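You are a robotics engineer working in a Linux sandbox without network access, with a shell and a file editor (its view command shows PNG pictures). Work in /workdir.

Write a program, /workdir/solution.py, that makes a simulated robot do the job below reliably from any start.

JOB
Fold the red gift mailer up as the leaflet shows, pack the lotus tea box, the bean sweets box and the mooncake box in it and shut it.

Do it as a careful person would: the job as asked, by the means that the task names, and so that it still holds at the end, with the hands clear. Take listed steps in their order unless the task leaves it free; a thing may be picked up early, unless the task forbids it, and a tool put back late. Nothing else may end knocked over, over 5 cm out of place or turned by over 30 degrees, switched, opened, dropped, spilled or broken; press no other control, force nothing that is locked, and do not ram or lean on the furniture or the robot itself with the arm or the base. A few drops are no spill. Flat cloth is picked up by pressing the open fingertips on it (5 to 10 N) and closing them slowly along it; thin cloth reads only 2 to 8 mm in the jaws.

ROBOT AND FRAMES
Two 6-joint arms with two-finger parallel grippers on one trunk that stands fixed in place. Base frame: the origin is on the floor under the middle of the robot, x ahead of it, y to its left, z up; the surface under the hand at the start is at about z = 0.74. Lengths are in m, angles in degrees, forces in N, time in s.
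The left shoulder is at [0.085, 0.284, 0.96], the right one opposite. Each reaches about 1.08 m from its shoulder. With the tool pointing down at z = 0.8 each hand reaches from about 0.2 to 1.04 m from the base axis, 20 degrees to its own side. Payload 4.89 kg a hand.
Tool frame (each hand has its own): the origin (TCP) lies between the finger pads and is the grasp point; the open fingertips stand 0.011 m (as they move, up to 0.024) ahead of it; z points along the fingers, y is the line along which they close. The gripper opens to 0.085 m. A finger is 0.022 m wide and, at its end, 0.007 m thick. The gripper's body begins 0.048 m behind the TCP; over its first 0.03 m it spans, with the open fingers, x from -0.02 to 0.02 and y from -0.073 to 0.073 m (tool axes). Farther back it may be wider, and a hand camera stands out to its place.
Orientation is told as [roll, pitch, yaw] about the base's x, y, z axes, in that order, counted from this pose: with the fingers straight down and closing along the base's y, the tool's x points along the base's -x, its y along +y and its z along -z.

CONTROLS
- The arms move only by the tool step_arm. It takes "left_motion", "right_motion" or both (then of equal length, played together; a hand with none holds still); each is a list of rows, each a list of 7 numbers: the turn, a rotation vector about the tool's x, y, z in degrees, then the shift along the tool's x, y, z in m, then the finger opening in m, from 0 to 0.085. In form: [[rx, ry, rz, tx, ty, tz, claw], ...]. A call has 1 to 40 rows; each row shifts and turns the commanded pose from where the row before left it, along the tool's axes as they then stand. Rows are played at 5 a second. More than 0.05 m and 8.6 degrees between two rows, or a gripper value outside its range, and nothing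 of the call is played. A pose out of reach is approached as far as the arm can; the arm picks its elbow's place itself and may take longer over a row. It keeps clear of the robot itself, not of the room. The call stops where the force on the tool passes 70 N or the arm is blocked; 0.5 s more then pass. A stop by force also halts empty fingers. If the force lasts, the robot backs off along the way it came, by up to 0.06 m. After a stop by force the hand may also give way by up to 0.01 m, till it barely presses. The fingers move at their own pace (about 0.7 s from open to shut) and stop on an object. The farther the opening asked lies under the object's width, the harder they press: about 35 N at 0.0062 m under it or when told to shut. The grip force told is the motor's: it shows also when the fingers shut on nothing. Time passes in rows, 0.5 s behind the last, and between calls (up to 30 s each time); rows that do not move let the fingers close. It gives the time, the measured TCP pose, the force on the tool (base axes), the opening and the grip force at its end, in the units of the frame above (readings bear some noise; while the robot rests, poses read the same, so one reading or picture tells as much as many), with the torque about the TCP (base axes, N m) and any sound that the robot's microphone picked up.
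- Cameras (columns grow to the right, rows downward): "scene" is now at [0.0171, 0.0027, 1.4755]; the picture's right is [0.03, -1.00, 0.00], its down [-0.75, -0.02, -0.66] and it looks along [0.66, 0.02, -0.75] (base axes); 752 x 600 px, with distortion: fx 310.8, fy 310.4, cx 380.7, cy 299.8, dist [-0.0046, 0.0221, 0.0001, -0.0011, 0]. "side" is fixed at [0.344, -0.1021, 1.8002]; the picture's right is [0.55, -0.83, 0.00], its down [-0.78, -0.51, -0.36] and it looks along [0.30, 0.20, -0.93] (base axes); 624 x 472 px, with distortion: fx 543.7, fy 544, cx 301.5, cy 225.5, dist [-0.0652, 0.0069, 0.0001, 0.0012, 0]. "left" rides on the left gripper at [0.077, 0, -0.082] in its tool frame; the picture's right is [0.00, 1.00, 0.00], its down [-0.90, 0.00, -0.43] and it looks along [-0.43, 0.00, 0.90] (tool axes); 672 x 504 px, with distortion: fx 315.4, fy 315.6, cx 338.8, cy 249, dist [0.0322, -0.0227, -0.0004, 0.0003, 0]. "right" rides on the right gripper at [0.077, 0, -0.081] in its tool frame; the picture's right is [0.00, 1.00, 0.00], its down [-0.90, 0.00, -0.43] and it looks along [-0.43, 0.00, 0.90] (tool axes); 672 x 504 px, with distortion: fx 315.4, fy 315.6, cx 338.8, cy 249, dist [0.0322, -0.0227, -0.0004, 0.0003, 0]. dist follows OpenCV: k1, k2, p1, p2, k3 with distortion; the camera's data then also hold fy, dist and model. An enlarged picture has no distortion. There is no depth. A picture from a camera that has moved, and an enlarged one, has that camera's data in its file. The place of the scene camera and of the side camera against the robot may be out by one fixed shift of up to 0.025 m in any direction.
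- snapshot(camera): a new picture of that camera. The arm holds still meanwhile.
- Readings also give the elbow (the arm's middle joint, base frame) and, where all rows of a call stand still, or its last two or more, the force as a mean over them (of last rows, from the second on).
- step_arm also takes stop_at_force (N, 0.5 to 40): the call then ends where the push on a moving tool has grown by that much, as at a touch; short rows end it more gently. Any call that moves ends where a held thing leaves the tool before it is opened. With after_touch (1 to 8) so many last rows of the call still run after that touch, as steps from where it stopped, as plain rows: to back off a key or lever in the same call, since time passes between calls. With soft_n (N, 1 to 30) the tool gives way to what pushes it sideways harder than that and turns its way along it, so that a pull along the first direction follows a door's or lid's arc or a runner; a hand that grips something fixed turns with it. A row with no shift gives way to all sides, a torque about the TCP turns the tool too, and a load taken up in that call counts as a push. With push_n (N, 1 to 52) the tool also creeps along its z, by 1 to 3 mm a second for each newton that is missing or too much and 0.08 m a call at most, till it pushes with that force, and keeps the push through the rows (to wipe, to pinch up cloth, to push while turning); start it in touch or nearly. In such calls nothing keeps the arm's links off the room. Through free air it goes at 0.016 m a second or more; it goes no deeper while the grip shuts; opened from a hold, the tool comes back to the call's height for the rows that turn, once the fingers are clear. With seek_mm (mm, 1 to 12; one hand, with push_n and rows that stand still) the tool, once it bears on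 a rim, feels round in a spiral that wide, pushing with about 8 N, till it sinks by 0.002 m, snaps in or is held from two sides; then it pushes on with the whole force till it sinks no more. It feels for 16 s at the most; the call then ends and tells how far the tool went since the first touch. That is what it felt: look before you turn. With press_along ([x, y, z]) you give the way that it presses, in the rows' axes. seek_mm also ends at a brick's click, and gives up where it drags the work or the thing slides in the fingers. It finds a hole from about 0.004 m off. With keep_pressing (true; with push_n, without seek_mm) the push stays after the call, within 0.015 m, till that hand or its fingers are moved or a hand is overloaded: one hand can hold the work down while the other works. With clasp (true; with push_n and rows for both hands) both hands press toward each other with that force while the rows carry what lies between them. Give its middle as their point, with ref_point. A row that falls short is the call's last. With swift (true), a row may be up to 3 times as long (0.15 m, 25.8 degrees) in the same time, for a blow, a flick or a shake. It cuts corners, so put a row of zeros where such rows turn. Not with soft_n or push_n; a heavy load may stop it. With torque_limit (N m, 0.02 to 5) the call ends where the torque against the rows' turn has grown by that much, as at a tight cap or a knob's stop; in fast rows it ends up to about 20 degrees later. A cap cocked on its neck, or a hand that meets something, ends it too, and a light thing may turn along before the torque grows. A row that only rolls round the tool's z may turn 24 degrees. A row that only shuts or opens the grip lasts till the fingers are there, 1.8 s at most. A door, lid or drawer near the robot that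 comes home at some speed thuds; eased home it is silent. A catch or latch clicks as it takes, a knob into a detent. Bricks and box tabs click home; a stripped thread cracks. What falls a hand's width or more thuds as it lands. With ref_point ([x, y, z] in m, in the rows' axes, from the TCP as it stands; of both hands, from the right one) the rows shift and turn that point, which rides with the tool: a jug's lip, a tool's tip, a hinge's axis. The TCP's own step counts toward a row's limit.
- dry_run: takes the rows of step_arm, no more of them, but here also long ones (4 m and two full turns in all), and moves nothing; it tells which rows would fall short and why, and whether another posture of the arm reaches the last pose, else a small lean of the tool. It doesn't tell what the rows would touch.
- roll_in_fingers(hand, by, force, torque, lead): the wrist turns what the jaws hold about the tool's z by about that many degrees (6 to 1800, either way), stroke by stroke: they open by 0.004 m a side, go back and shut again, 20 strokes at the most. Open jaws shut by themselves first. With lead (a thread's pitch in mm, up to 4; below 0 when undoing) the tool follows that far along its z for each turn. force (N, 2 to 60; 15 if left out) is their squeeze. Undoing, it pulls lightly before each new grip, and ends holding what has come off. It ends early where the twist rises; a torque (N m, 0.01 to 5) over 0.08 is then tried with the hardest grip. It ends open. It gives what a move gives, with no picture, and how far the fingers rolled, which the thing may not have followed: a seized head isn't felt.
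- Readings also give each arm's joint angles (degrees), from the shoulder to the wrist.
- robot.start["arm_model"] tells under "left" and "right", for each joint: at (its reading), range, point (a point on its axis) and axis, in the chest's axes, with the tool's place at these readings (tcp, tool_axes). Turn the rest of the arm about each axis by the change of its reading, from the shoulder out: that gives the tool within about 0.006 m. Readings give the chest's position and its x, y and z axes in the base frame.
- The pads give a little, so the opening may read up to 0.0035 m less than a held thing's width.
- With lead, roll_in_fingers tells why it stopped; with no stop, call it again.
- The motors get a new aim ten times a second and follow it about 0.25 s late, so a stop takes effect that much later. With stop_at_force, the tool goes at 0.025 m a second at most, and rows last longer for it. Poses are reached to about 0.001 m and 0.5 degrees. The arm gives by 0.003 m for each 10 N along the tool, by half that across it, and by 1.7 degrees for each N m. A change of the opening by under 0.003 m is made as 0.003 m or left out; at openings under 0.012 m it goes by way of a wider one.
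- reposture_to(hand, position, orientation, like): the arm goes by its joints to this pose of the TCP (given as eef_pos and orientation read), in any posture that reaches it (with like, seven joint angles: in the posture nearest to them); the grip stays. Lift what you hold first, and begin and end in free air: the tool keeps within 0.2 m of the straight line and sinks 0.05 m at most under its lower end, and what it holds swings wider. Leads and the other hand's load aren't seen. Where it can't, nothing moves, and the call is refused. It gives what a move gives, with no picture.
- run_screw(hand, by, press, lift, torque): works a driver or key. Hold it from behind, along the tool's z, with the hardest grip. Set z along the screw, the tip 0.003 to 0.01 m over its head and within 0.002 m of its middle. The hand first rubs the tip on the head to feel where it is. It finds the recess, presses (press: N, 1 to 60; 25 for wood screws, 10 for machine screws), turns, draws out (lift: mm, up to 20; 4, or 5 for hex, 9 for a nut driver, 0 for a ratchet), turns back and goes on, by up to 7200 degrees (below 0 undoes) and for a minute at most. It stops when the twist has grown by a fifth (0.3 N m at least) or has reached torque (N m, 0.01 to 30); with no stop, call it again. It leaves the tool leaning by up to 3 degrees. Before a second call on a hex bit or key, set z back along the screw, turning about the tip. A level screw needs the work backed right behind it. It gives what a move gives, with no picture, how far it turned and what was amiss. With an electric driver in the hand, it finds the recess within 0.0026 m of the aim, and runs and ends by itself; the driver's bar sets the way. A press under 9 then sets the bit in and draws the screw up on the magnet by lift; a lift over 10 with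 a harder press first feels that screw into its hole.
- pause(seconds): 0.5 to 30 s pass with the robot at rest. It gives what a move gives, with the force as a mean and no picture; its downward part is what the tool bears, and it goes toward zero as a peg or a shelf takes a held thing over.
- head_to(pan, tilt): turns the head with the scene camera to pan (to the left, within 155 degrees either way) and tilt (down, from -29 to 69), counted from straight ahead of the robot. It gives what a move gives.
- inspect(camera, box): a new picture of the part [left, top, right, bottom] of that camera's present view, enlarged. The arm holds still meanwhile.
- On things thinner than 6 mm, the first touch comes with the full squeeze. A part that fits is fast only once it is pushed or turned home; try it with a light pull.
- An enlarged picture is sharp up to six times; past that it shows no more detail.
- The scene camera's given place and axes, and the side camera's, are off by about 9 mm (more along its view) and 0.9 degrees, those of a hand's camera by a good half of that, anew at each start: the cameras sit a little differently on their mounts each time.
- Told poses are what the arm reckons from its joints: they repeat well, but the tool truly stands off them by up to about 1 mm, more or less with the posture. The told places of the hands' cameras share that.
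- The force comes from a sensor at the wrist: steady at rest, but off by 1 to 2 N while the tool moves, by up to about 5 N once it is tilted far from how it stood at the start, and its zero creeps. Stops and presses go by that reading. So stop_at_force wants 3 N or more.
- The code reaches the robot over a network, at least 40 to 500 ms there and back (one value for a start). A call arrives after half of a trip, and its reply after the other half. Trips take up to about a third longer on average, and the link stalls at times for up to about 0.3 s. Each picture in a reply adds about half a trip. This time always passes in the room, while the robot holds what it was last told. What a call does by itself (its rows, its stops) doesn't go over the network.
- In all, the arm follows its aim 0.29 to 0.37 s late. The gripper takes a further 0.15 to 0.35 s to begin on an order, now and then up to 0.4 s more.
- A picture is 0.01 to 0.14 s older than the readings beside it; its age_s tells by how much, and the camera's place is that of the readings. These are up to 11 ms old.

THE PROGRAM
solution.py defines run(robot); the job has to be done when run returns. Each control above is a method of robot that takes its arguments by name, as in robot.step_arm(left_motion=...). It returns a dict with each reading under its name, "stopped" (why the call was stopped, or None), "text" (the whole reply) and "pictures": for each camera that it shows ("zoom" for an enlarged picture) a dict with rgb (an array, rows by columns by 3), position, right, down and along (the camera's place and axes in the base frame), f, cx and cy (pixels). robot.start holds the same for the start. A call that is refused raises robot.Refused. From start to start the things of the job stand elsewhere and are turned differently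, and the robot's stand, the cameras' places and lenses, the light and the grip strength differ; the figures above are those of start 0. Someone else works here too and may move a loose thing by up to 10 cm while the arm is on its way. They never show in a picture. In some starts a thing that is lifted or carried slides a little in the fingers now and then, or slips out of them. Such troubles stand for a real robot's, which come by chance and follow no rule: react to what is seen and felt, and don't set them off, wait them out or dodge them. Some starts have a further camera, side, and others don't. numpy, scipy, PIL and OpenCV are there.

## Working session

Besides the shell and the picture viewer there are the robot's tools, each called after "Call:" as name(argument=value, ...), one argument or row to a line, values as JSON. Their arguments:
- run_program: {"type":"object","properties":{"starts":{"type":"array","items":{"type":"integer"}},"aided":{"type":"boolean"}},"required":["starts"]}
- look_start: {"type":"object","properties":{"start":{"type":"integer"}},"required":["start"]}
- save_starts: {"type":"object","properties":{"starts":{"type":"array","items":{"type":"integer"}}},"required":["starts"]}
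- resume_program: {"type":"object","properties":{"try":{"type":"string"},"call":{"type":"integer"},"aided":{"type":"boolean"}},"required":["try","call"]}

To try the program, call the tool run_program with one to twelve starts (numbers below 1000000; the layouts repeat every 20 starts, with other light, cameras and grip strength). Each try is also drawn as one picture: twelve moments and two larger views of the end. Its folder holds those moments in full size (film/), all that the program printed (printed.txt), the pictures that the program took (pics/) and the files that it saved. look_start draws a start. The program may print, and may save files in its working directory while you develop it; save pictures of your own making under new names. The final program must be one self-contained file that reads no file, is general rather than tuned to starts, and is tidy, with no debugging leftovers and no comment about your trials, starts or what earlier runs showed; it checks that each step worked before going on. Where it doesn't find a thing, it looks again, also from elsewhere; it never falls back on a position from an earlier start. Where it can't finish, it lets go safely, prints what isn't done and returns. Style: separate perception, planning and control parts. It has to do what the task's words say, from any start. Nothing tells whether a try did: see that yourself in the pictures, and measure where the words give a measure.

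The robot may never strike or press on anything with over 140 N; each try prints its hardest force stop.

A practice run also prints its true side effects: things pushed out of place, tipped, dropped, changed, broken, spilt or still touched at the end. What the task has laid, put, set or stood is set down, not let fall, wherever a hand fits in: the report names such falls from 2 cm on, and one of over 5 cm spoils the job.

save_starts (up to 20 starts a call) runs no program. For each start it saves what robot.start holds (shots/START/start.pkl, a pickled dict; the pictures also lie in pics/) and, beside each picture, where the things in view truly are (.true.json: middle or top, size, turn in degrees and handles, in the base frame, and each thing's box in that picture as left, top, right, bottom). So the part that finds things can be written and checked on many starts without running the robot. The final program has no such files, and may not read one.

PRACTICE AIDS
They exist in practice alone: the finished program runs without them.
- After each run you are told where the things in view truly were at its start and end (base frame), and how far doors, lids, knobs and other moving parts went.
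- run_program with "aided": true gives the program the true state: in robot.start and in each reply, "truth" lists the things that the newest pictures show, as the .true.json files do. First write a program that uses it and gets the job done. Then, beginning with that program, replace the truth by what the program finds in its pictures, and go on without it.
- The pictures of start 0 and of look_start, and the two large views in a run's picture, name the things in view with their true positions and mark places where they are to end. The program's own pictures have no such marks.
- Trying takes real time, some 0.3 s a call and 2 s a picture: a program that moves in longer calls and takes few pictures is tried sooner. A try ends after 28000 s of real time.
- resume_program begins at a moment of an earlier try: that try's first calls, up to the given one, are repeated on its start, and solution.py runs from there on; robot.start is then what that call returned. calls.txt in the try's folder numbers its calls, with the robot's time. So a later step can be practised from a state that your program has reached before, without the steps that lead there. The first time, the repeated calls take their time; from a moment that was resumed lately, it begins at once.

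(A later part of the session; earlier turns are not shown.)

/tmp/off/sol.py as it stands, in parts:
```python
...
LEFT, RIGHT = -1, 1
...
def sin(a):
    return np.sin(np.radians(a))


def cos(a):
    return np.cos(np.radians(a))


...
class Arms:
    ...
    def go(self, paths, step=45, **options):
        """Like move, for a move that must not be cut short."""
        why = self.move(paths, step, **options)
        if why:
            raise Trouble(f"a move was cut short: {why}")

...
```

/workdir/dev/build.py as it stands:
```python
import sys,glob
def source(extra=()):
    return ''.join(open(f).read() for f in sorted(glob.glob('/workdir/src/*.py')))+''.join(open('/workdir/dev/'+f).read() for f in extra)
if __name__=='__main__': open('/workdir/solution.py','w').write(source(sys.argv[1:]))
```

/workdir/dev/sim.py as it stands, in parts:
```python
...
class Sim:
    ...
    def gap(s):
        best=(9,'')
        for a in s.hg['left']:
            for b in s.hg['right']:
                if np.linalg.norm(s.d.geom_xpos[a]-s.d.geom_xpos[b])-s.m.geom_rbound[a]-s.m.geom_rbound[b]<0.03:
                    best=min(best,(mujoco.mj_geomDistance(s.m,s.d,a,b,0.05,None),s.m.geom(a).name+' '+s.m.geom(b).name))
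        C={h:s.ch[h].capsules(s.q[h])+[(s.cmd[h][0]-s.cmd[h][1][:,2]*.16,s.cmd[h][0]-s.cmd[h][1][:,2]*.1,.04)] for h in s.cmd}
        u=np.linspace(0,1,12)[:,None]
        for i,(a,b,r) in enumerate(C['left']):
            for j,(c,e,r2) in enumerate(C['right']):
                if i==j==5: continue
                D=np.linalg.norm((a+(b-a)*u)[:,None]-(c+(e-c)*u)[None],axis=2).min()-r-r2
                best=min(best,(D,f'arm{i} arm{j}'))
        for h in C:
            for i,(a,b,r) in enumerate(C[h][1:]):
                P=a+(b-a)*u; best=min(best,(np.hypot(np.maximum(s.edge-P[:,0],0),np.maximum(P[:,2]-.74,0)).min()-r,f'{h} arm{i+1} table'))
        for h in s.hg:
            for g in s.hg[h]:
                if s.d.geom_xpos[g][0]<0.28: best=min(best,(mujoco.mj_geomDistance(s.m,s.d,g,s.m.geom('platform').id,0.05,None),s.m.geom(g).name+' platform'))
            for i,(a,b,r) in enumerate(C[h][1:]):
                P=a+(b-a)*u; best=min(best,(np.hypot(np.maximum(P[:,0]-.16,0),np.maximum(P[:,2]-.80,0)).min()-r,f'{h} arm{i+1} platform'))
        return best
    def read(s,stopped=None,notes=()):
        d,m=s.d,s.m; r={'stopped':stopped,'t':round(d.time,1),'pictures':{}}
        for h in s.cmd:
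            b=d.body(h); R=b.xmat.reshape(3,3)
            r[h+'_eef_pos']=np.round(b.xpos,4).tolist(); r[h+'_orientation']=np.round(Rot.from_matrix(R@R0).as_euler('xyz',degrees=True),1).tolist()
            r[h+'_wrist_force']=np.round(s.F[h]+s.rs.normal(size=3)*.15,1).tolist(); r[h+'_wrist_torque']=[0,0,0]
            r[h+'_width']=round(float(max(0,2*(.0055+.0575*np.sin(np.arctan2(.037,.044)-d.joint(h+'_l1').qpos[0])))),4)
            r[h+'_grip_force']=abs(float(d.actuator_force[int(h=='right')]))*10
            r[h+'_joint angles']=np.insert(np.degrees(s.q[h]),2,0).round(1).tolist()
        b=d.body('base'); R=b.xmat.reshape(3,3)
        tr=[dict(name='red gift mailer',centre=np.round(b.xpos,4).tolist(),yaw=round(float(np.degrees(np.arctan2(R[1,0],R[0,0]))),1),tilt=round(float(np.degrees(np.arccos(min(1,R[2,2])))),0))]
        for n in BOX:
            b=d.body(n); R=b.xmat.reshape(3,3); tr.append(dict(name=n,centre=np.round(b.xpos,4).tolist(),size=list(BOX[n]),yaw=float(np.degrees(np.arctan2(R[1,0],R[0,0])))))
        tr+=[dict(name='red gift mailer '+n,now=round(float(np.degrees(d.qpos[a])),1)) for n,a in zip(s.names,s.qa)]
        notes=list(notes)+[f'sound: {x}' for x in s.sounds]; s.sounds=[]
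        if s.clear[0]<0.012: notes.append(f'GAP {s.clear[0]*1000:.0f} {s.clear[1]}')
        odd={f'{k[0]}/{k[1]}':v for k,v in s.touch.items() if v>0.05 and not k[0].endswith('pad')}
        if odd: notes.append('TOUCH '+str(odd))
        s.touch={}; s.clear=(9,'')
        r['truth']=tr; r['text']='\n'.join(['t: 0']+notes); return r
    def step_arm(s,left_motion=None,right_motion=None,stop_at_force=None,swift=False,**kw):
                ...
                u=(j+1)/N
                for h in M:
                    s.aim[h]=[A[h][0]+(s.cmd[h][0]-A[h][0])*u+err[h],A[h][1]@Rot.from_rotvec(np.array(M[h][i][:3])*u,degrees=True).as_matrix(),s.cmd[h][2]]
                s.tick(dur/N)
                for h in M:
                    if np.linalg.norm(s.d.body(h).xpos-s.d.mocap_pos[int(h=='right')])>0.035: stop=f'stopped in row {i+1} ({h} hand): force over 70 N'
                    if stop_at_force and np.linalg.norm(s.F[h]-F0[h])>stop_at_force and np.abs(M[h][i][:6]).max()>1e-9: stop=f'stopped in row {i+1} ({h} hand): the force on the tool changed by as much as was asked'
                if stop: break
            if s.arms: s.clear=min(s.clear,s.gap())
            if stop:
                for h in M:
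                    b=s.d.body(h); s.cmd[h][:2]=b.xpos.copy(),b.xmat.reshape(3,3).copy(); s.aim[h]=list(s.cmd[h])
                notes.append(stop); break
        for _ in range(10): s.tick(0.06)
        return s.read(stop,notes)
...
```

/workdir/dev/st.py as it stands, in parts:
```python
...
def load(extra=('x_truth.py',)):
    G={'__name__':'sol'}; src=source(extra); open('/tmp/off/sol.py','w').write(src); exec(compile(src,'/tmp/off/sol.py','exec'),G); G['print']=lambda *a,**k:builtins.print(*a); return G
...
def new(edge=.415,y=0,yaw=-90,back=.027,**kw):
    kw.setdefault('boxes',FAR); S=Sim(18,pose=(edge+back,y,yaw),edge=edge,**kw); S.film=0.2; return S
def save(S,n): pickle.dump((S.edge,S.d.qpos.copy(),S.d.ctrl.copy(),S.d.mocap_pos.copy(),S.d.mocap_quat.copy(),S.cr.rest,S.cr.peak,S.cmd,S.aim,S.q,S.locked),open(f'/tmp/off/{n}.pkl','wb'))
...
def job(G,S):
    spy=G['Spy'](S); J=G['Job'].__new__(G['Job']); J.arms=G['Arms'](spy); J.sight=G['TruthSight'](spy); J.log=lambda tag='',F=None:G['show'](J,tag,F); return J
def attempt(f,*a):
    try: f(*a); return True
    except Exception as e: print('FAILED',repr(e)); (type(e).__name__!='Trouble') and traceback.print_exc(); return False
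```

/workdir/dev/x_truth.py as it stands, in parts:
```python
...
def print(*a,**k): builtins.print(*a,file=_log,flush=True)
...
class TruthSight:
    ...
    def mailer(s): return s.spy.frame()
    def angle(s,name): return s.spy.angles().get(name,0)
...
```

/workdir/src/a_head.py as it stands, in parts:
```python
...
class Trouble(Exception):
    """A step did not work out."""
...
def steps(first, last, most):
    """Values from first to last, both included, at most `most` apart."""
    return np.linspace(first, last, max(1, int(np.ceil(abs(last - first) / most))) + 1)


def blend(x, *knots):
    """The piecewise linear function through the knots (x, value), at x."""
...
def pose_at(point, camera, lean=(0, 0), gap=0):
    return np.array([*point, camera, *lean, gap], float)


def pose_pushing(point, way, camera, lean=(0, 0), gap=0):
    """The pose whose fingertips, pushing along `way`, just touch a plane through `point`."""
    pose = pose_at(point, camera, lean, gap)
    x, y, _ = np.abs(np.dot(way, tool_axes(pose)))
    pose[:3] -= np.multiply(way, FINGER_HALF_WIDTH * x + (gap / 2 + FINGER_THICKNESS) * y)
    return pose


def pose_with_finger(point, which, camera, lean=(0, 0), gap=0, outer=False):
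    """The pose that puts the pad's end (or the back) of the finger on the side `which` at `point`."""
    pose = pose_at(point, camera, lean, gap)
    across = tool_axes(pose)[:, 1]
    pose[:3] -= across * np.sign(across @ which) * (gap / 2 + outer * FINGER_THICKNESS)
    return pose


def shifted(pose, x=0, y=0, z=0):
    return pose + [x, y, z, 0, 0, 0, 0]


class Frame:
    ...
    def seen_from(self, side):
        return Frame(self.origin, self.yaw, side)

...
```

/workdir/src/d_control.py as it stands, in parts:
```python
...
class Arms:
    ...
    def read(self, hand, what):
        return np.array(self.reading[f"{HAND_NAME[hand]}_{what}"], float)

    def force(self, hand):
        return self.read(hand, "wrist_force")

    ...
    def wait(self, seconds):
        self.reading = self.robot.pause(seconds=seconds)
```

View /tmp/s.png

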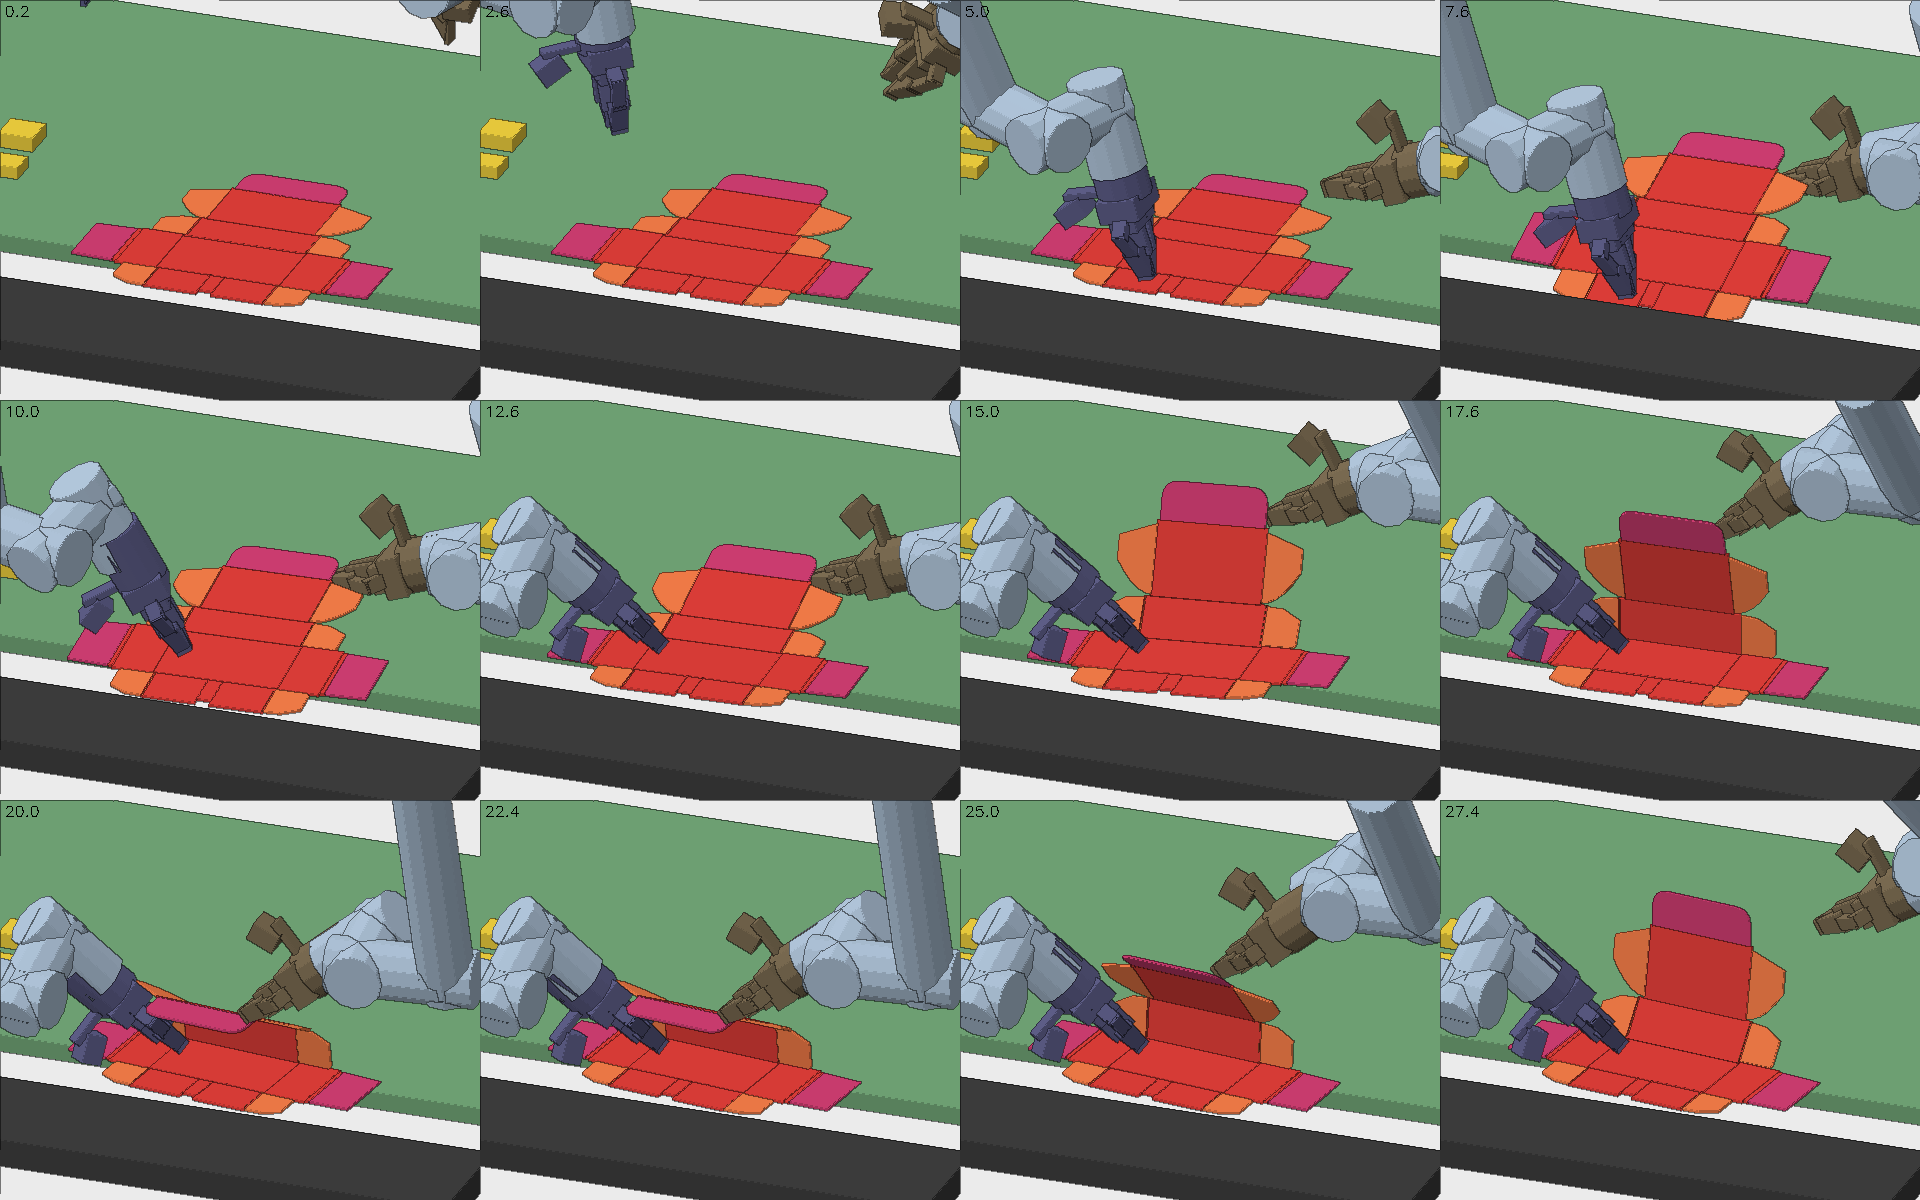

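```bash
cd /workdir/src
cat > f_job.py <<'E'


# ----------------------------------------------------------------------- job

CARD = 2.9
HALF_DEPTH, HALF_WIDTH, HEIGHT = 56.6, 93.3, 62.9
DOWN = np.array([0.0, 0.0, -1.0])


class Job:
    def park_pose(self, hand):
        return pose_at((self.sight.edge + 60, -hand * 330, self.sight.table + 230), 180)

    def press(self, hand, pose, force=18):
        """Press the fingertips, now just above `pose`, on the card."""
        before = self.arms.force(hand)[2]
        self.arms.go({hand: shifted(pose, z=-force / 2.6)}, step=5)
        if self.arms.force(hand)[2] - before < 0.4 * force:
            raise Trouble("the hand does not bear on the mailer")

    def raise_back_wall(self):
        arms, f = self.arms, self.sight.mailer()

        def lever(z):
            return pose_pushing((-30, -102, z), DOWN, 180, (-15, 0))

        def peg(angle, x=54, r=203):
            way = np.array([0, -sin(angle), cos(angle)])
            point = np.array([x, HALF_DEPTH + r * cos(angle), CARD / 2 + r * sin(angle)])
            return pose_pushing(point, way, 190, blend(angle, (30, (68, 14)), (100, (50, 0))))

        arms.go({LEFT: f([lever(120), lever(12)]), RIGHT: f([shifted(peg(10, 110), z=120), peg(10, 110)])})
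        arms.go({LEFT: f(lever(-14))}, step=6)
        self.log('levered', f)
        arms.go({RIGHT: f(peg(10))}, step=20)
        hold = pose_pushing((-30, 25, CARD), DOWN, 180, (-15, 0))
        arms.go({LEFT: f([lever(-7), lever(0), lever(25), shifted(hold, z=30), shifted(hold, z=12), shifted(hold, z=3)])})
        self.press(LEFT, f(hold))
        self.log('hold', f)
        arms.go({RIGHT: f([peg(x) for x in steps(10, 80, 9)] + [peg(x) for x in steps(80, 36, 11)])})
        self.log('fold', f)
        aside = pose_pushing((-130, -5, CARD), DOWN, -90, (-42, 0))
        arms.go({LEFT: f([shifted(hold, z=20), shifted(aside, z=20), shifted(aside, z=3)])})
        self.press(LEFT, f(aside))
        for a, b in ((36, 100), (100, 146)):
            arms.go({RIGHT: f([peg(x) for x in steps(a, b, 9)])})
            self.log('fold', f)
        arms.wait(4)
        arms.go({RIGHT: f([peg(x) for x in steps(146, 70, 10)] + [peg(70, 190)])})
        arms.go({LEFT: f(shifted(aside, z=40))})
        self.log('done!', f)

    def raise_front_wall(self):
        arms, f = self.arms, self.sight.mailer()

        def under(angle, r=50):
            way = np.array([0, sin(angle), cos(angle)])
            point = np.array([-35, -HALF_DEPTH - r * cos(angle), CARD / 2 + r * sin(angle)]) - way * CARD / 2
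            lean = blend(angle, (20, (-8, -35)), (90, (-18, -15)))
            return pose_with_finger(point, (0, -1, 0), 180, lean, blend(angle, (20, 60), (70, 34)))

        hold = pose_pushing((50, 14, CARD), DOWN, 0, (30, 0))
        start = under(-22, 56)
        arms.go({LEFT: f([shifted(start, y=-35, z=80), shifted(start, y=-35), start]),
                 RIGHT: f([shifted(hold, x=60, y=-20, z=150), shifted(hold, z=30), shifted(hold, z=3)])})
        self.press(RIGHT, f(hold))
        self.log('hold', f)
        for a, b in ((-22, 20), (20, 60), (60, 100), (100, 140)):
            arms.go({LEFT: f([under(x, blend(x, (-22, 56), (20, 53), (60, 50))) for x in steps(a, b, 8)])})
            self.log('fold', f)
        arms.wait(4)
        arms.go({LEFT: f([under(x) for x in steps(140, 70, 10)] + [shifted(under(70), z=60)])})
        arms.go({RIGHT: f(shifted(hold, z=40))})
        self.log('done!', f)
E
cat >> /workdir/dev/st.py <<'E'
def sheet(S,times=None,n=6,cols=3,**kw):
    kw.setdefault('size',(420,340)); kw.setdefault('scale',800); kw.setdefault('az',200); kw.setdefault('el',25); kw.setdefault('centre',(S.edge+.04,0,.82)); S.sheet('/tmp/s.png',times=times,n=n,cols=cols,**kw)
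E
cat > /tmp/t1.py <<'E'
import sys; sys.path.insert(0,'/workdir/dev')
from st import *
G=load(); S=new(.325); J=job(G,S); t=time.time()
attempt(J.raise_back_wall); save(S,'bw'); 
attempt(J.raise_front_wall); save(S,'fw'); print(time.time()-t)
sheet(S,[24,40,42,44,46,48],az=120)
E
python3 /tmp/t1.py
```

```text
#2 levered t6 L -30,-102,-10.9 F0,0,1 | R 110,258,25.3 F0,0,-0 @25,0,-90 tilt13 fw-2 bw-2
#5 hold t11 L -30,25,5.7 F0,1,22 | R 54,259,25.1 F0,0,-1 @26,0,-89 fw0 bw9 lid7 TOUCH {'right_fol/tuck flap': 0.5} TOUCH {'right_fol/tuck flap': 1.5}
#6 fold t15 L -30,25,5.7 F-0,0,22 | R 54,228,110.5 F0,0,0 @25,1,-89 bw30 lid13 TOUCH {'right_fol/tuck flap': 4.6, 'left_cpl/lid': 4.6}
#9 fold t23 L -130,-5,6.9 F-2,-1,21 | R 54,29,202.3 F1,1,1 @20,2,-90 tilt2 bw77 lid30 tf4 low2 TOUCH {'right_fol/tuck flap': 0.4} TOUCH {'right_fol/tuck flap': 0.8} TOUCH {'right_fol/tuck flap': 1.8}
#10 fold t25 L -130,-5,6.9 F-2,-1,22 | R 53,-106,123.6 F-0,-0,1 @16,2,-92 bw123 tf2 low0 TOUCH {'right_fol/tuck flap': 1.4}
#13 done! t33 L -129,-5,48.1 F-0,0,0 | R 190,136,188.6 F-0,0,0 @12,4,-93 bw69 lid12 tf0 TOUCH {'right_fol/tuck flap': 1.0}
FAILED Trouble('the hand does not bear on the mailer')
2.577324628829956
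```

```bash
cd /workdir/src
python3 - <<'E'
s=open('f_job.py').read()
s=s.replace("hold = pose_pushing((-30, 25, CARD), DOWN, 180, (-15, 0))","hold = pose_pushing((-30, 12, CARD), DOWN, 180, (-15, -15))")
s=s.replace("aside = pose_pushing((-130, -5, CARD), DOWN, -90, (-42, 0))","aside = pose_pushing((-150, 12, CARD), DOWN, 180, (-25, 0), 45)")
s=s.replace("""        self.press(RIGHT, f(hold))
        self.log('hold', f)""","""        self.log('near', f)
        self.press(RIGHT, f(hold))
        self.log('hold', f)""")
open('f_job.py','w').write(s)
E
python3 /tmp/t1.py
```

```text
#2 levered t6 L -30,-102,-10.9 F0,0,1 | R 110,258,25.3 F0,0,-0 @25,0,-90 tilt13 fw-2 bw-2
#5 hold t11 L -30,12,7.2 F0,-0,21 | R 54,259,25.1 F0,0,-0 @26,0,-90 fw0 bw9 lid7 TOUCH {'right_fol/tuck flap': 0.3} TOUCH {'right_fol/tuck flap': 0.7}
#6 fold t15 L -30,12,7.2 F-1,-1,26 | R 54,228,110.5 F0,0,0 @27,1,-88 bw35 TOUCH {'right_fol/tuck flap': 4.7}
#9 fold t20 L -149,12,7.3 F-0,-1,20 w45 | R 54,29,202.3 F1,1,1 @20,2,-89 tilt5 bw88 lid17 tf3 lbe-5 low4 TOUCH {'right_fol/tuck flap': 0.4} TOUCH {'right_fol/tuck flap': 0.5} TOUCH {'right_fol/tuck flap': 3.3, 'left_fol/left back ear': 5.2}
#10 fold t22 L -150,12,7.3 F-2,-1,19 w45 | R 55,-106,123.8 F4,-1,2 @3,4,-95 tilt2 bw119 lid36 tf1 TOUCH {'right_fol/tuck flap': 1.5, 'left_fol/left back ear': 10.2}
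#13 done! t31 L -150,12,48.1 F-0,0,0 w45 | R 190,136,188.6 F-0,0,0 @1,4,-96 bw66 lid13 lbe0 low0 TOUCH {'right_fol/tuck flap': 0.7}
#14 near t38 L -36,-84,-3.9 F0,-0,0 w60 | R 50,14,11.0 F-0,0,0 @1,4,-96  GAP -38 left_cpl-1 platform
#15 hold t39 L -36,-84,-3.9 F-0,-0,0 w60 | R 50,14,8.3 F0,-0,24 @2,4,-96  GAP -27 left_cpl-1 platform
#16 fold t41 L -36,-83,34.2 F-1,-2,-3 w60 | R 50,15,8.4 F-0,0,15 @2,4,-96 fw24 GAP -28 left_cpl-1 platform
#17 fold t43 L -36,-66,51.7 F-0,-5,1 w40 | R 50,16,8.3 F1,4,22 @10,3,-101 fw51 GAP -7 left_cpl-1 platform
#18 fold t45 L -35,-34,56.3 F1,-5,2 w34 | R 50,16,8.2 F0,4,25 @13,2,-103 fw82
#19 fold t47 L -35,-4,41.2 F2,-5,6 w34 | R 49,16,8.3 F1,4,27 @14,2,-105 fw120 TOUCH {'right_cpl/front wall': 3.1}
#22 done! t55 L -36,-59,114.1 F-0,-0,-0 w34 | R 50,15,48.0 F0,-0,0 @19,2,-108 fw64 bw66 lid13 TOUCH {'right_cpl/front wall': 3.6}
3.6375820636749268
```

View /tmp/s.png

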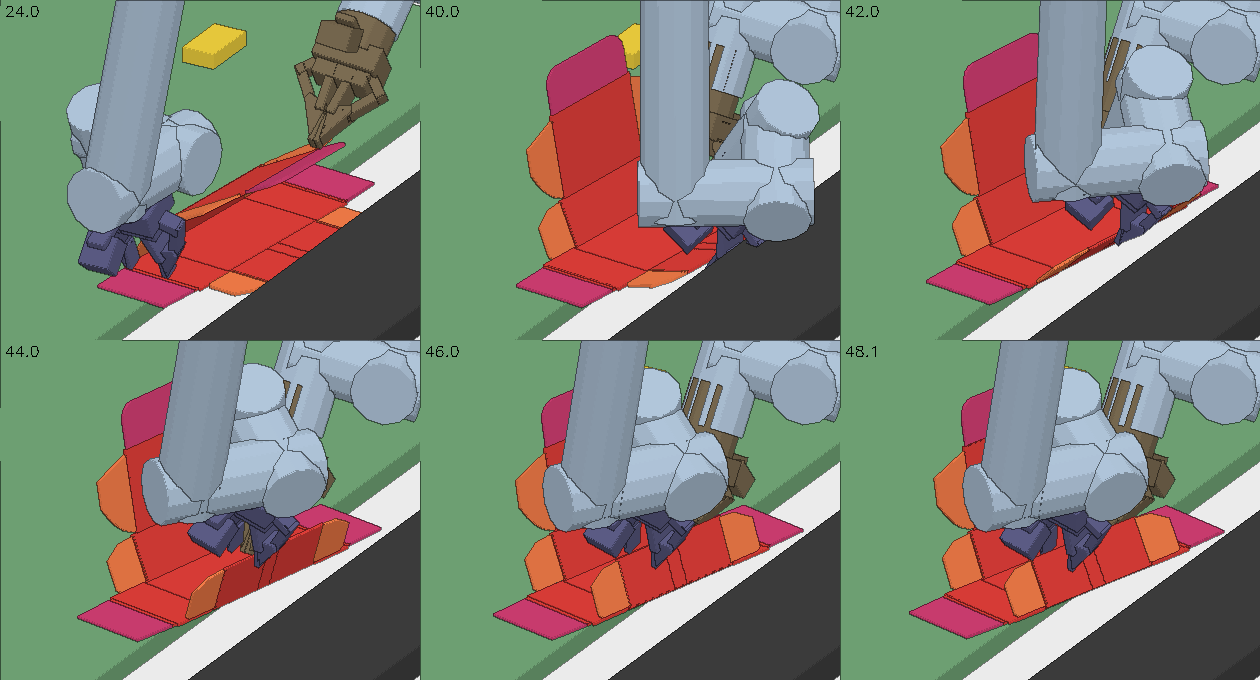

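```bash
cd /workdir/src
python3 - <<'E'
s=open('f_job.py').read()
s=s.replace("(-30, -102, z)","(-30, -106, z)").replace("lever(-14)","lever(-10)").replace("lever(-7), lever(0)","lever(-4), lever(1)")
s=s.replace("aside = pose_pushing((-150, 12, CARD), DOWN, 180, (-25, 0), 45)","aside = pose_pushing((-140, -22, CARD), DOWN, 180, (-28, 0), 40)")
s=s.replace("hold = pose_pushing((50, 14, CARD), DOWN, 0, (30, 0))","hold = pose_pushing((28, 12, CARD), DOWN, -90, (35, 0))")
s=s.replace("np.array([-35, -HALF","np.array([-24, -HALF").replace("(20, (-8, -35)), (90, (-18, -15))","(20, (-12, -35)), (90, (-25, -12))")
s=s.replace("""        self.log('near', f)\n""","")
s+='''
    def fold_ears(self, side):
        arms, f = self.arms, self.sight.mailer().seen_from(side)
        hold = pose_pushing((-25, 0, CARD), DOWN, 180, (-30, 0))
        arms.go({-side: f([shifted(hold, x=-40, z=130), shifted(hold, z=30), shifted(hold, z=3)]),
                 side: f(pose_at((150, -100, 130), -90, (25, 0)))})
        self.press(-side, f(hold))
        for end, wall in ((-1, "front"), (1, "back")):
            lean_out = 90 - self.sight.angle(wall + " wall")

            def push(angle, r=38):
                ear = np.array([r * cos(angle), -end * r * sin(angle), 0])
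                way = np.array([-sin(angle), -end * cos(angle), 0])
                point = np.array([90, end * (HALF_DEPTH + 22 * sin(lean_out)), 16]) + ear - way * CARD / 2
                return pose_pushing(point, way, -90, (blend(angle, (0, 20), (90, 32)), 0))

            start = push(-28)
            arms.go({side: f([shifted(start, z=110), start])})
            self.log('near', f)
            for a, b in ((-28, 50), (50, 100), (100, 145)):
                arms.go({side: f([push(x) for x in steps(a, b, 12)])})
                self.log('fold', f)
            arms.wait(3)
            arms.go({side: f([push(x) for x in steps(145, 60, 17)] + [shifted(push(60), z=110)])})
            self.log('ear!', f)
        arms.go({-side: f([shifted(hold, z=30), shifted(hold, x=-40, z=130)])})
'''
open('f_job.py','w').write(s)
E
cat > /tmp/t1.py <<'E'
import sys; sys.path.insert(0,'/workdir/dev')
from st import *
G=load(); S=new(.325,back=.072); J=job(G,S); t=time.time()
attempt(J.raise_back_wall); save(S,'bw'); 
attempt(J.raise_front_wall); save(S,'fw'); print(time.time()-t)
attempt(J.fold_ears,1); save(S,'e1'); print(time.time()-t)
sheet(S,[24,48,62,66,76,80],az=230,el=50,centre=(.4,0,.8))
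E
python3 /tmp/t1.py
```

```text
#2 levered t6 L -30,-106,-6.4 F-0,-0,2 | R 110,258,25.3 F0,0,-0 @65,-0,-90 tilt20 fw-5 bw-2
#5 hold t11 L -30,12,7.2 F-0,-0,22 | R 54,259,25.2 F0,0,-1 @71,0,-90 fw0 bw9 lid7 TOUCH {'right_fol/tuck flap': 0.6} TOUCH {'right_fol/tuck flap': 1.2}
#6 fold t15 L -30,12,7.2 F-0,0,21 | R 54,228,110.5 F0,0,0 @72,0,-89 bw36 TOUCH {'right_fol/tuck flap': 4.6}
#9 fold t20 L -140,-22,7.9 F0,-1,21 w40 | R 54,29,202.3 F1,1,1 @64,2,-90 tilt1 bw87 lid17 tf4 TOUCH {'right_fol/tuck flap': 0.4} TOUCH {'right_fol/tuck flap': 1.0} TOUCH {'right_fol/tuck flap': 3.3}
#10 fold t22 L -139,-22,7.9 F-0,-2,24 w40 | R 53,-106,123.6 F1,0,1 @61,1,-91 bw133 tf2 lbe-2 TOUCH {'right_fol/tuck flap': 2.8, 'left_fol/left back ear': 5.6}
#13 done! t31 L -140,-22,48.6 F-0,0,0 w40 | R 190,136,188.7 F-0,0,0 @59,0,-92 bw74 lid3 tf0 lbe0 TOUCH {'left_fol/left back ear': 5.5} TOUCH {'left_fol/left back ear': 4.4, 'right_fol/tuck flap': 0.9}
#15 hold t36 L -26,-84,-3.9 F-0,-0,0 w60 | R 28,12,6.4 F2,-0,22 @59,0,-92  GAP -8 left_cpl-1 platform
#16 fold t38 L -25,-83,34.1 F0,-1,-3 w60 | R 28,13,6.4 F-1,-1,11 @59,0,-92 fw25 GAP 0 left_body platform
#17 fold t40 L -25,-66,50.9 F1,-3,-1 w40 | R 28,13,6.4 F4,2,29 @60,0,-92 fw60
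#18 fold t42 L -24,-34,55.8 F2,-9,7 w34 | R 28,13,6.3 F2,2,26 @61,0,-92 fw95
#19 fold t44 L -25,-4,40.6 F1,-6,8 w35 | R 28,13,6.3 F1,2,22 @61,0,-92 fw138 rfe-4 lfe-4 GAP 0 left_pad1 right_fol1
#22 done! t52 L -25,-59,113.4 F-0,-0,-0 w34 | R 28,13,46.6 F0,-0,0 @62,0,-93 fw79 bw74 lid3 rfe0 lfe0 GAP 0 left_fol1 right_cpl1
3.4053807258605957
#25 near t57 L -25,0,8.4 F-0,-0,25 | R 117,-91,15.7 F-0,-0,0 @62,0,-93 
#26 fold t60 L -25,0,8.4 F0,0,25 | R 125,-41,15.3 F1,-2,0 @62,0,-92 fw91 rfe44 TOUCH {'right_fol/right front ear': 1.3}
#27 fold t62 L -25,0,8.4 F-1,0,25 | R 93,-22,16.0 F3,-1,1 @62,0,-92 fw89 rfe101 TOUCH {'right_fol/right front ear': 1.9}
#28 fold t63 L -25,0,8.3 F-2,0,25 | R 69,-26,16.6 F6,2,2 @62,1,-92 fw78 rfe142
#30 ear! t69 L -25,0,8.4 F-0,1,6 | R 120,-34,125.6 F0,-0,0 @61,1,-93 fw79 bw74 lid3 rfe80
#31 near t71 L -25,-0,8.4 F-3,-1,25 | R 117,94,16.6 F1,2,4 @59,3,-94 bw13 TOUCH {'right_fol/right lid wing': 3.1}
#32 fold t73 L -25,0,8.4 F-2,-0,25 | R 125,42,15.6 F-0,-0,0 @59,3,-94 bw74
#33 fold t75 L -25,0,8.4 F-1,0,26 | R 92,24,15.8 F-0,0,0 @60,3,-94 
#34 fold t77 L -25,0,8.4 F-1,0,27 | R 67,29,15.9 F-0,0,-0 @60,3,-94 
#36 ear! t82 L -25,0,8.4 F-1,0,26 | R 119,36,125.9 F-0,0,0 @60,3,-94 fw79 bw74 lid3 rfe80
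5.26935338973999
```

```bash
cd /workdir/src
sed -i 's/best=min(best,(mujoco.mj_geomDistance(s.m,s.d,a,b,0.05,None),/best=min(best,(mujoco.mj_geomDistance(s.m,s.d,a,b,0.05,None) or 9,/; s/best=min(best,(mujoco.mj_geomDistance(s.m,s.d,g,s.m.geom(.platform.).id,0.05,None),/best=min(best,(mujoco.mj_geomDistance(s.m,s.d,g,s.m.geom("platform").id,0.05,None) or 9,/' ../dev/sim.py
python3 - <<'E'
s=open('f_job.py').read()
s=s.replace("(-140, -22, CARD), DOWN, 180, (-28, 0), 40)","(-150, -26, CARD), DOWN, 180, (-28, 0), 34)")
s=s.replace("lever(-10)","lever(-6)").replace("lever(-4), lever(1)","lever(-2), lever(2)")
s=s.replace("[shifted(start, y=-35, z=80), shifted(start, y=-35), start]","[shifted(start, y=-42, z=120), shifted(start, y=-42, z=40), shifted(start, y=-14), start]")
s=s.replace("(blend(angle, (0, 20), (90, 32)), 0))","(45, 0))")
s=s.replace("arms.go({side: f([shifted(start, z=110), start])})","arms.go({side: f([shifted(start, x=60, z=70), start])})")
s=s.replace("[shifted(push(60), z=110)]","[shifted(push(60), x=70, z=70)]")
s=s.replace("side: f(pose_at((150, -100, 130), -90, (25, 0)))","side: f(pose_at((190, -100, 130), -90, (45, 0)))")
s=s.replace("((-28, 50), (50, 100), (100, 145))","((-28, 100), (100, 143))").replace("steps(145, 60, 17)","steps(143, 60, 17)")
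s+='''
    def roll_side(self, side):
        arms, f = self.arms, self.sight.mailer().seen_from(side)
        hold = pose_pushing((-25, 10, CARD), DOWN, 180, (-28, 0))
        hinge = np.array([HALF_WIDTH, 0, CARD / 2])

        def lift(angle, r=116):
            way = np.array([-sin(angle), 0, cos(angle)])
            point = hinge + [r * cos(angle), blend(angle, (12, -46), (60, 0)), r * sin(angle)] - way * CARD / 2
            return pose_pushing(point, way, -90, (blend(angle, (20, 58), (90, 35)), 0))

        def over(angle, r=52):
            way = np.array([-sin(angle), 0, cos(angle)])
            point = np.array([HALF_WIDTH - 4, 0, HEIGHT + 4]) + [r * cos(angle), 0, r * sin(angle)] - way * CARD / 2
            lean = blend(angle, (90, 35), (180, 12), (215, 0))
            return pose_with_finger(point, (-1, 0, 0), -90, (lean, 0), blend(angle, (120, 0), (170, 70)), outer=angle < 0)

        start = lift(-9, 120)
        arms.go({-side: f([shifted(hold, x=-40, z=130), shifted(hold, z=30), shifted(hold, z=3)]),
                 side: f([shifted(start, x=50, z=100), shifted(start, x=50, z=15), shifted(start, x=22), start])})
        self.press(-side, f(hold))
        self.log('near', f)
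        for a, b in ((-9, 30), (30, 60), (60, 90)):
            arms.go({side: f([lift(x) for x in steps(a, b, 8)])})
            self.log('lift', f)
        for a, b in ((105, 120), (120, 150), (150, 180), (180, 205), (205, 225)):
            arms.go({side: f([over(x) for x in steps(a, b, 10)])})
            self.log('over', f)
        for gap, z in ((45, 24), (30, 20), (18, 18), (8, 18), (4, 18)):
            arms.go({side: f(pose_with_finger((HALF_WIDTH + 1.5 if gap > 9 else 89.85 + gap / 2, 0, z), (1, 0, 0), -90, (0, 0), gap))}, step=10)
            self.log('squeeze', f)
        arms.go({side: f([pose_at((90, 0, 18), -90, gap=30), pose_at((90, 0, 110), -90, gap=30), pose_at((200, 0, 130), -90, (30, 0))])})
        arms.go({-side: f([shifted(hold, z=30), shifted(hold, x=-40, z=130)])})
        self.log('rolled!', f)
'''
open('f_job.py','w').write(s)
E
cat > /tmp/t1.py <<'E'
import sys; sys.path.insert(0,'/workdir/dev')
from st import *
G=load(); S=new(.325,back=.08); J=job(G,S); t=time.time()
attempt(J.raise_back_wall); save(S,'bw'); 
attempt(J.raise_front_wall); save(S,'fw'); print(time.time()-t)
attempt(J.fold_ears,1); attempt(J.fold_ears,-1); save(S,'ears'); print(time.time()-t)
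E
python3 /tmp/t1.py | cut -c1-220
```

```text
#2 levered t6 L -30,-106,-2.0 F0,-0,4 | R 110,258,25.3 F0,0,-0 @74,-0,-90 tilt18 fw-5 bw-2
#5 hold t11 L -30,12,7.2 F-0,-0,21 | R 54,259,25.2 F0,0,-1 @80,0,-89 fw0 bw9 lid7 TOUCH {'right_fol/tuck flap': 0.5} TOUCH {'right_fol/tuck flap': 1.0}
#6 fold t15 L -30,12,7.2 F-0,0,21 | R 54,228,110.5 F0,0,0 @80,1,-89 bw36 TOUCH {'right_fol/tuck flap': 4.5}
#9 fold t20 L -150,-26,7.9 F0,-1,23 w34 | R 54,29,202.3 F1,1,1 @73,2,-90 tilt4 bw88 lid16 tf3 lfe2 lbe-2 low2 lwt2 TOUCH {'right_fol/tuck flap': 0.4} TOUCH {'right_fol/tuck flap': 0.5} TOUCH {'right_fol/tuck flap': 1.8}
#10 fold t22 L -149,-26,7.9 F1,-1,22 w34 | R 53,-106,123.6 F-0,0,1 @70,1,-91 bw133 lfe0 low0 lwt0 TOUCH {'right_fol/tuck flap': 1.5}
#13 done! t31 L -150,-26,48.6 F-0,0,0 w34 | R 190,136,188.7 F-0,0,0 @69,1,-91 bw74 lid3 tf0 lbe0 TOUCH {'right_fol/tuck flap': 1.1}
#15 hold t36 L -26,-84,-4.0 F-0,-0,0 w60 | R 28,13,6.4 F3,-2,30 @69,1,-91  GAP 7 left_cpl-1 platform
#16 fold t38 L -25,-83,34.1 F0,-3,-2 w60 | R 28,13,6.4 F2,0,22 @69,0,-91 fw25
#17 fold t40 L -25,-66,50.8 F1,-5,1 w40 | R 28,13,6.4 F1,1,22 @70,1,-92 fw60
#18 fold t42 L -24,-34,55.8 F1,-4,4 w34 | R 28,13,6.3 F2,2,26 @70,1,-92 fw97
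#19 fold t44 L -25,-4,40.6 F1,-6,8 w35 | R 28,13,6.3 F-1,2,16 @71,1,-92 fw138 rfe-4 lfe-4
#22 done! t52 L -25,-59,113.4 F-0,-0,-0 w34 | R 28,13,46.6 F0,-0,0 @71,0,-92 fw79 bw74 lid3 rfe0 lfe0
3.077993631362915
FAILED Trouble('a move was cut short: out of reach')
#28 near t65 L 117,-90,16.2 F0,-0,-0 | R -25,-0,8.4 F-0,0,22 @83,6,-86  right hand out of reach row 4 by 0.001 q=[-9.0, 15.0, 164.0, 172.0, 45.0, -10.0] TOUCH {'right_fol/right front ear': 0.4} TOUCH {'right_cpl/front wa
#29 fold t68 L 92,-22,16.1 F3,-1,0 | R -25,-0,8.4 F-0,1,22 @83,6,-86 lfe102 TOUCH {'right_cpl/front wall': 2.7, 'left_fol/left front ear': 2.7}
#30 fold t70 L 70,-27,16.8 F8,2,2 | R -26,-1,8.4 F-4,-1,22 @82,5,-85 fw73 lfe142 TOUCH {'right_cpl/front wall': 0.7}
#32 ear! t75 L 189,-34,85.7 F0,-0,0 | R -25,-1,8.4 F-2,-1,21 @82,5,-85 fw79 bw74 lid3 lfe81 TOUCH {'right_cpl/front wall': 0.2}
#33 near t77 L 117,92,16.3 F0,0,0 | R -25,-1,8.4 F-2,-1,26 @82,5,-85  TOUCH {'right_cpl/front wall': 0.3}
#34 fold t80 L 97,25,17.4 F21,3,6 | R -29,-2,8.3 F-14,-4,26 @74,-8,-80 bw92 lid7 lbe80 llw26 TOUCH {'right_cpl/front wall': 0.3, 'left_drv/left lid wing': 0.3, 'left_fol/left back ear': 0.7, 'left_cpl/left lid wing': 7.8
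#35 fold t82 L 74,29,17.8 F25,0,6 | R -30,-1,8.2 F-18,-1,24 @72,-30,-80 lid2 lbe78 llw22 TOUCH {'left_cpl/left lid wing': 8.4, 'right_cpl/lid': 3.4}
#37 ear! t88 L 188,35,86.3 F0,-0,-0 | R -26,-1,8.4 F-6,-2,24 @72,-30,-80 fw79 bw75 lid3 lfe81 lbe42 llw9 TOUCH {'right_cpl/lid': 2.9, 'left_cpl/left lid wing': 2.4} TOUCH {'right_cpl/lid': 3.2, 'left_cpl/left lid wing': 
5.272355079650879
```

```bash
cd /workdir/src
python3 - <<'E'
s=open('../dev/sim.py').read()
s=s.replace("    def read(s,stopped","""    def near(s):
        d,m=s.d,s.m
        if not hasattr(s,'pg'): s.pg=[g for g in range(m.ngeom) if g not in s.own and m.geom(g).name!='platform']; s.bg=[g for g in s.own if '_pad' not in m.geom(g).name and '_fol' not in m.geom(g).name and '_link' not in m.geom(g).name]; s.nr={}
        D=np.linalg.norm(d.geom_xpos[s.bg][:,None]-d.geom_xpos[s.pg][None],axis=2)-m.geom_rbound[s.bg][:,None]-m.geom_rbound[s.pg][None]
        for i,j in zip(*np.nonzero(D<0.006)):
            x=mujoco.mj_geomDistance(m,d,s.bg[i],s.pg[j],0.007,None)
            if x!=0 and x<0.006: k=m.geom(s.bg[i]).name.rstrip('-1')[0]+m.geom(s.bg[i]).name.rstrip('-1').split('_')[1]+'/'+m.geom(s.pg[j]).name.rstrip('012'); s.nr[k]=min(s.nr.get(k,9),round(x*1000))
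    def read(s,stopped""")
s=s.replace("if s.arms: s.clear=min(s.clear,s.gap())","if s.arms: s.clear=min(s.clear,s.gap()); s.near()")
s=s.replace("""        odd={f'{k[0]}/{k[1]}':v for k,v in s.touch.items() if v>0.05 and not k[0].endswith('pad')}
        if odd: notes.append('TOUCH '+str(odd))""","""        ab=lambda n:''.join(w[0] for w in n.split()) if ' ' in n else n
        odd=[f"{k[0][0]}{k[0].split('_')[1]}/{ab(k[1])}:{v}" for k,v in s.touch.items() if v>(5 if k[0].endswith('fol') else 0.05) and not k[0].endswith('pad')]
        if odd: notes.append('TOUCH '+' '.join(odd))
        if getattr(s,'nr',0): notes.append('NEAR '+' '.join(k.split('/')[0]+'/'+ab(k.split('/')[1])+f':{v}' for k,v in s.nr.items())); s.nr={}""")
open('../dev/sim.py','w').write(s)
s=open('f_job.py').read()
s=s.replace("-90, (45, 0))\n\n            start","-90, blend(angle, (0, (45, 0)), (70, (36, -22 * (end > 0)))))\n\n            start")
s=s.replace("(-25, 0, CARD), DOWN, 180, (-30, 0))","(-25, 0, CARD), DOWN, 180, (-28, -6))").replace("(-25, 10, CARD), DOWN, 180, (-28, 0))","(-25, 2, CARD), DOWN, 180, (-28, -6))")
s=s.replace('''    def raise_back_wall(self):''','''    def slide(self, hand, goal):
        """Drag the mailer by its floor till its middle lies at `goal`."""
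        arms = self.arms
        f = self.sight.mailer().seen_from(-hand)
        finger = f(pose_pushing((0, 0, CARD), DOWN, 180, (-15, -6)))
        arms.go({hand: [shifted(finger, z=130), shifted(finger, z=30), shifted(finger, z=3)]})
        self.press(hand, finger, 11)
        for _ in range(4):
            way = goal - self.sight.mailer().origin[:2]
            if np.hypot(*way) < 3:
                break
            arms.go({hand: shifted(arms.aim[hand], *way * 1.1)}, step=12)
            self.log('slid')
        arms.go({hand: shifted(arms.aim[hand], z=130)})

    def raise_back_wall(self):''')
open('f_job.py','w').write(s)
E
cat > /tmp/t1.py <<'E'
import sys; sys.path.insert(0,'/workdir/dev')
from st import *
G=load(); S=new(.415,back=.08); J=job(G,S); t=time.time()
J.log=lambda *a:0
attempt(J.raise_back_wall); save(S,'bw'); 
attempt(J.raise_front_wall); save(S,'fw'); J=job(G,S)
attempt(J.fold_ears,1); attempt(J.fold_ears,-1); save(S,'ears'); print(time.time()-t)
J.arms.go({-1:J.park_pose(-1),1:J.park_pose(1)})
attempt(J.slide,-1,np.array([415+27,0])); save(S,'B'); t0=S.d.time; S.frames=[]; S.film=0.2
attempt(J.roll_side,1); save(S,'r1'); print(S.events)
E
python3 /tmp/t1.py | cut -c1-220
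```

```text
FAILED Trouble('the hand does not bear on the mailer')
FAILED Trouble('a move was cut short: out of reach')
3.805448532104492Traceback (most recent call last):
  File "/tmp/t1.py", line 8, in <module>
    J.arms.go({-1:J.park_pose(-1),1:J.park_pose(1)})
    ~~~~~~~~~^^^^^^^^^^^^^^^^^^^^^^^^^^^^^^^^^^^^^^^
  File "/tmp/off/sol.py", line 192, in go
    raise Trouble(f"a move was cut short: {why}")
sol.Trouble: a move was cut short: out of reach
```

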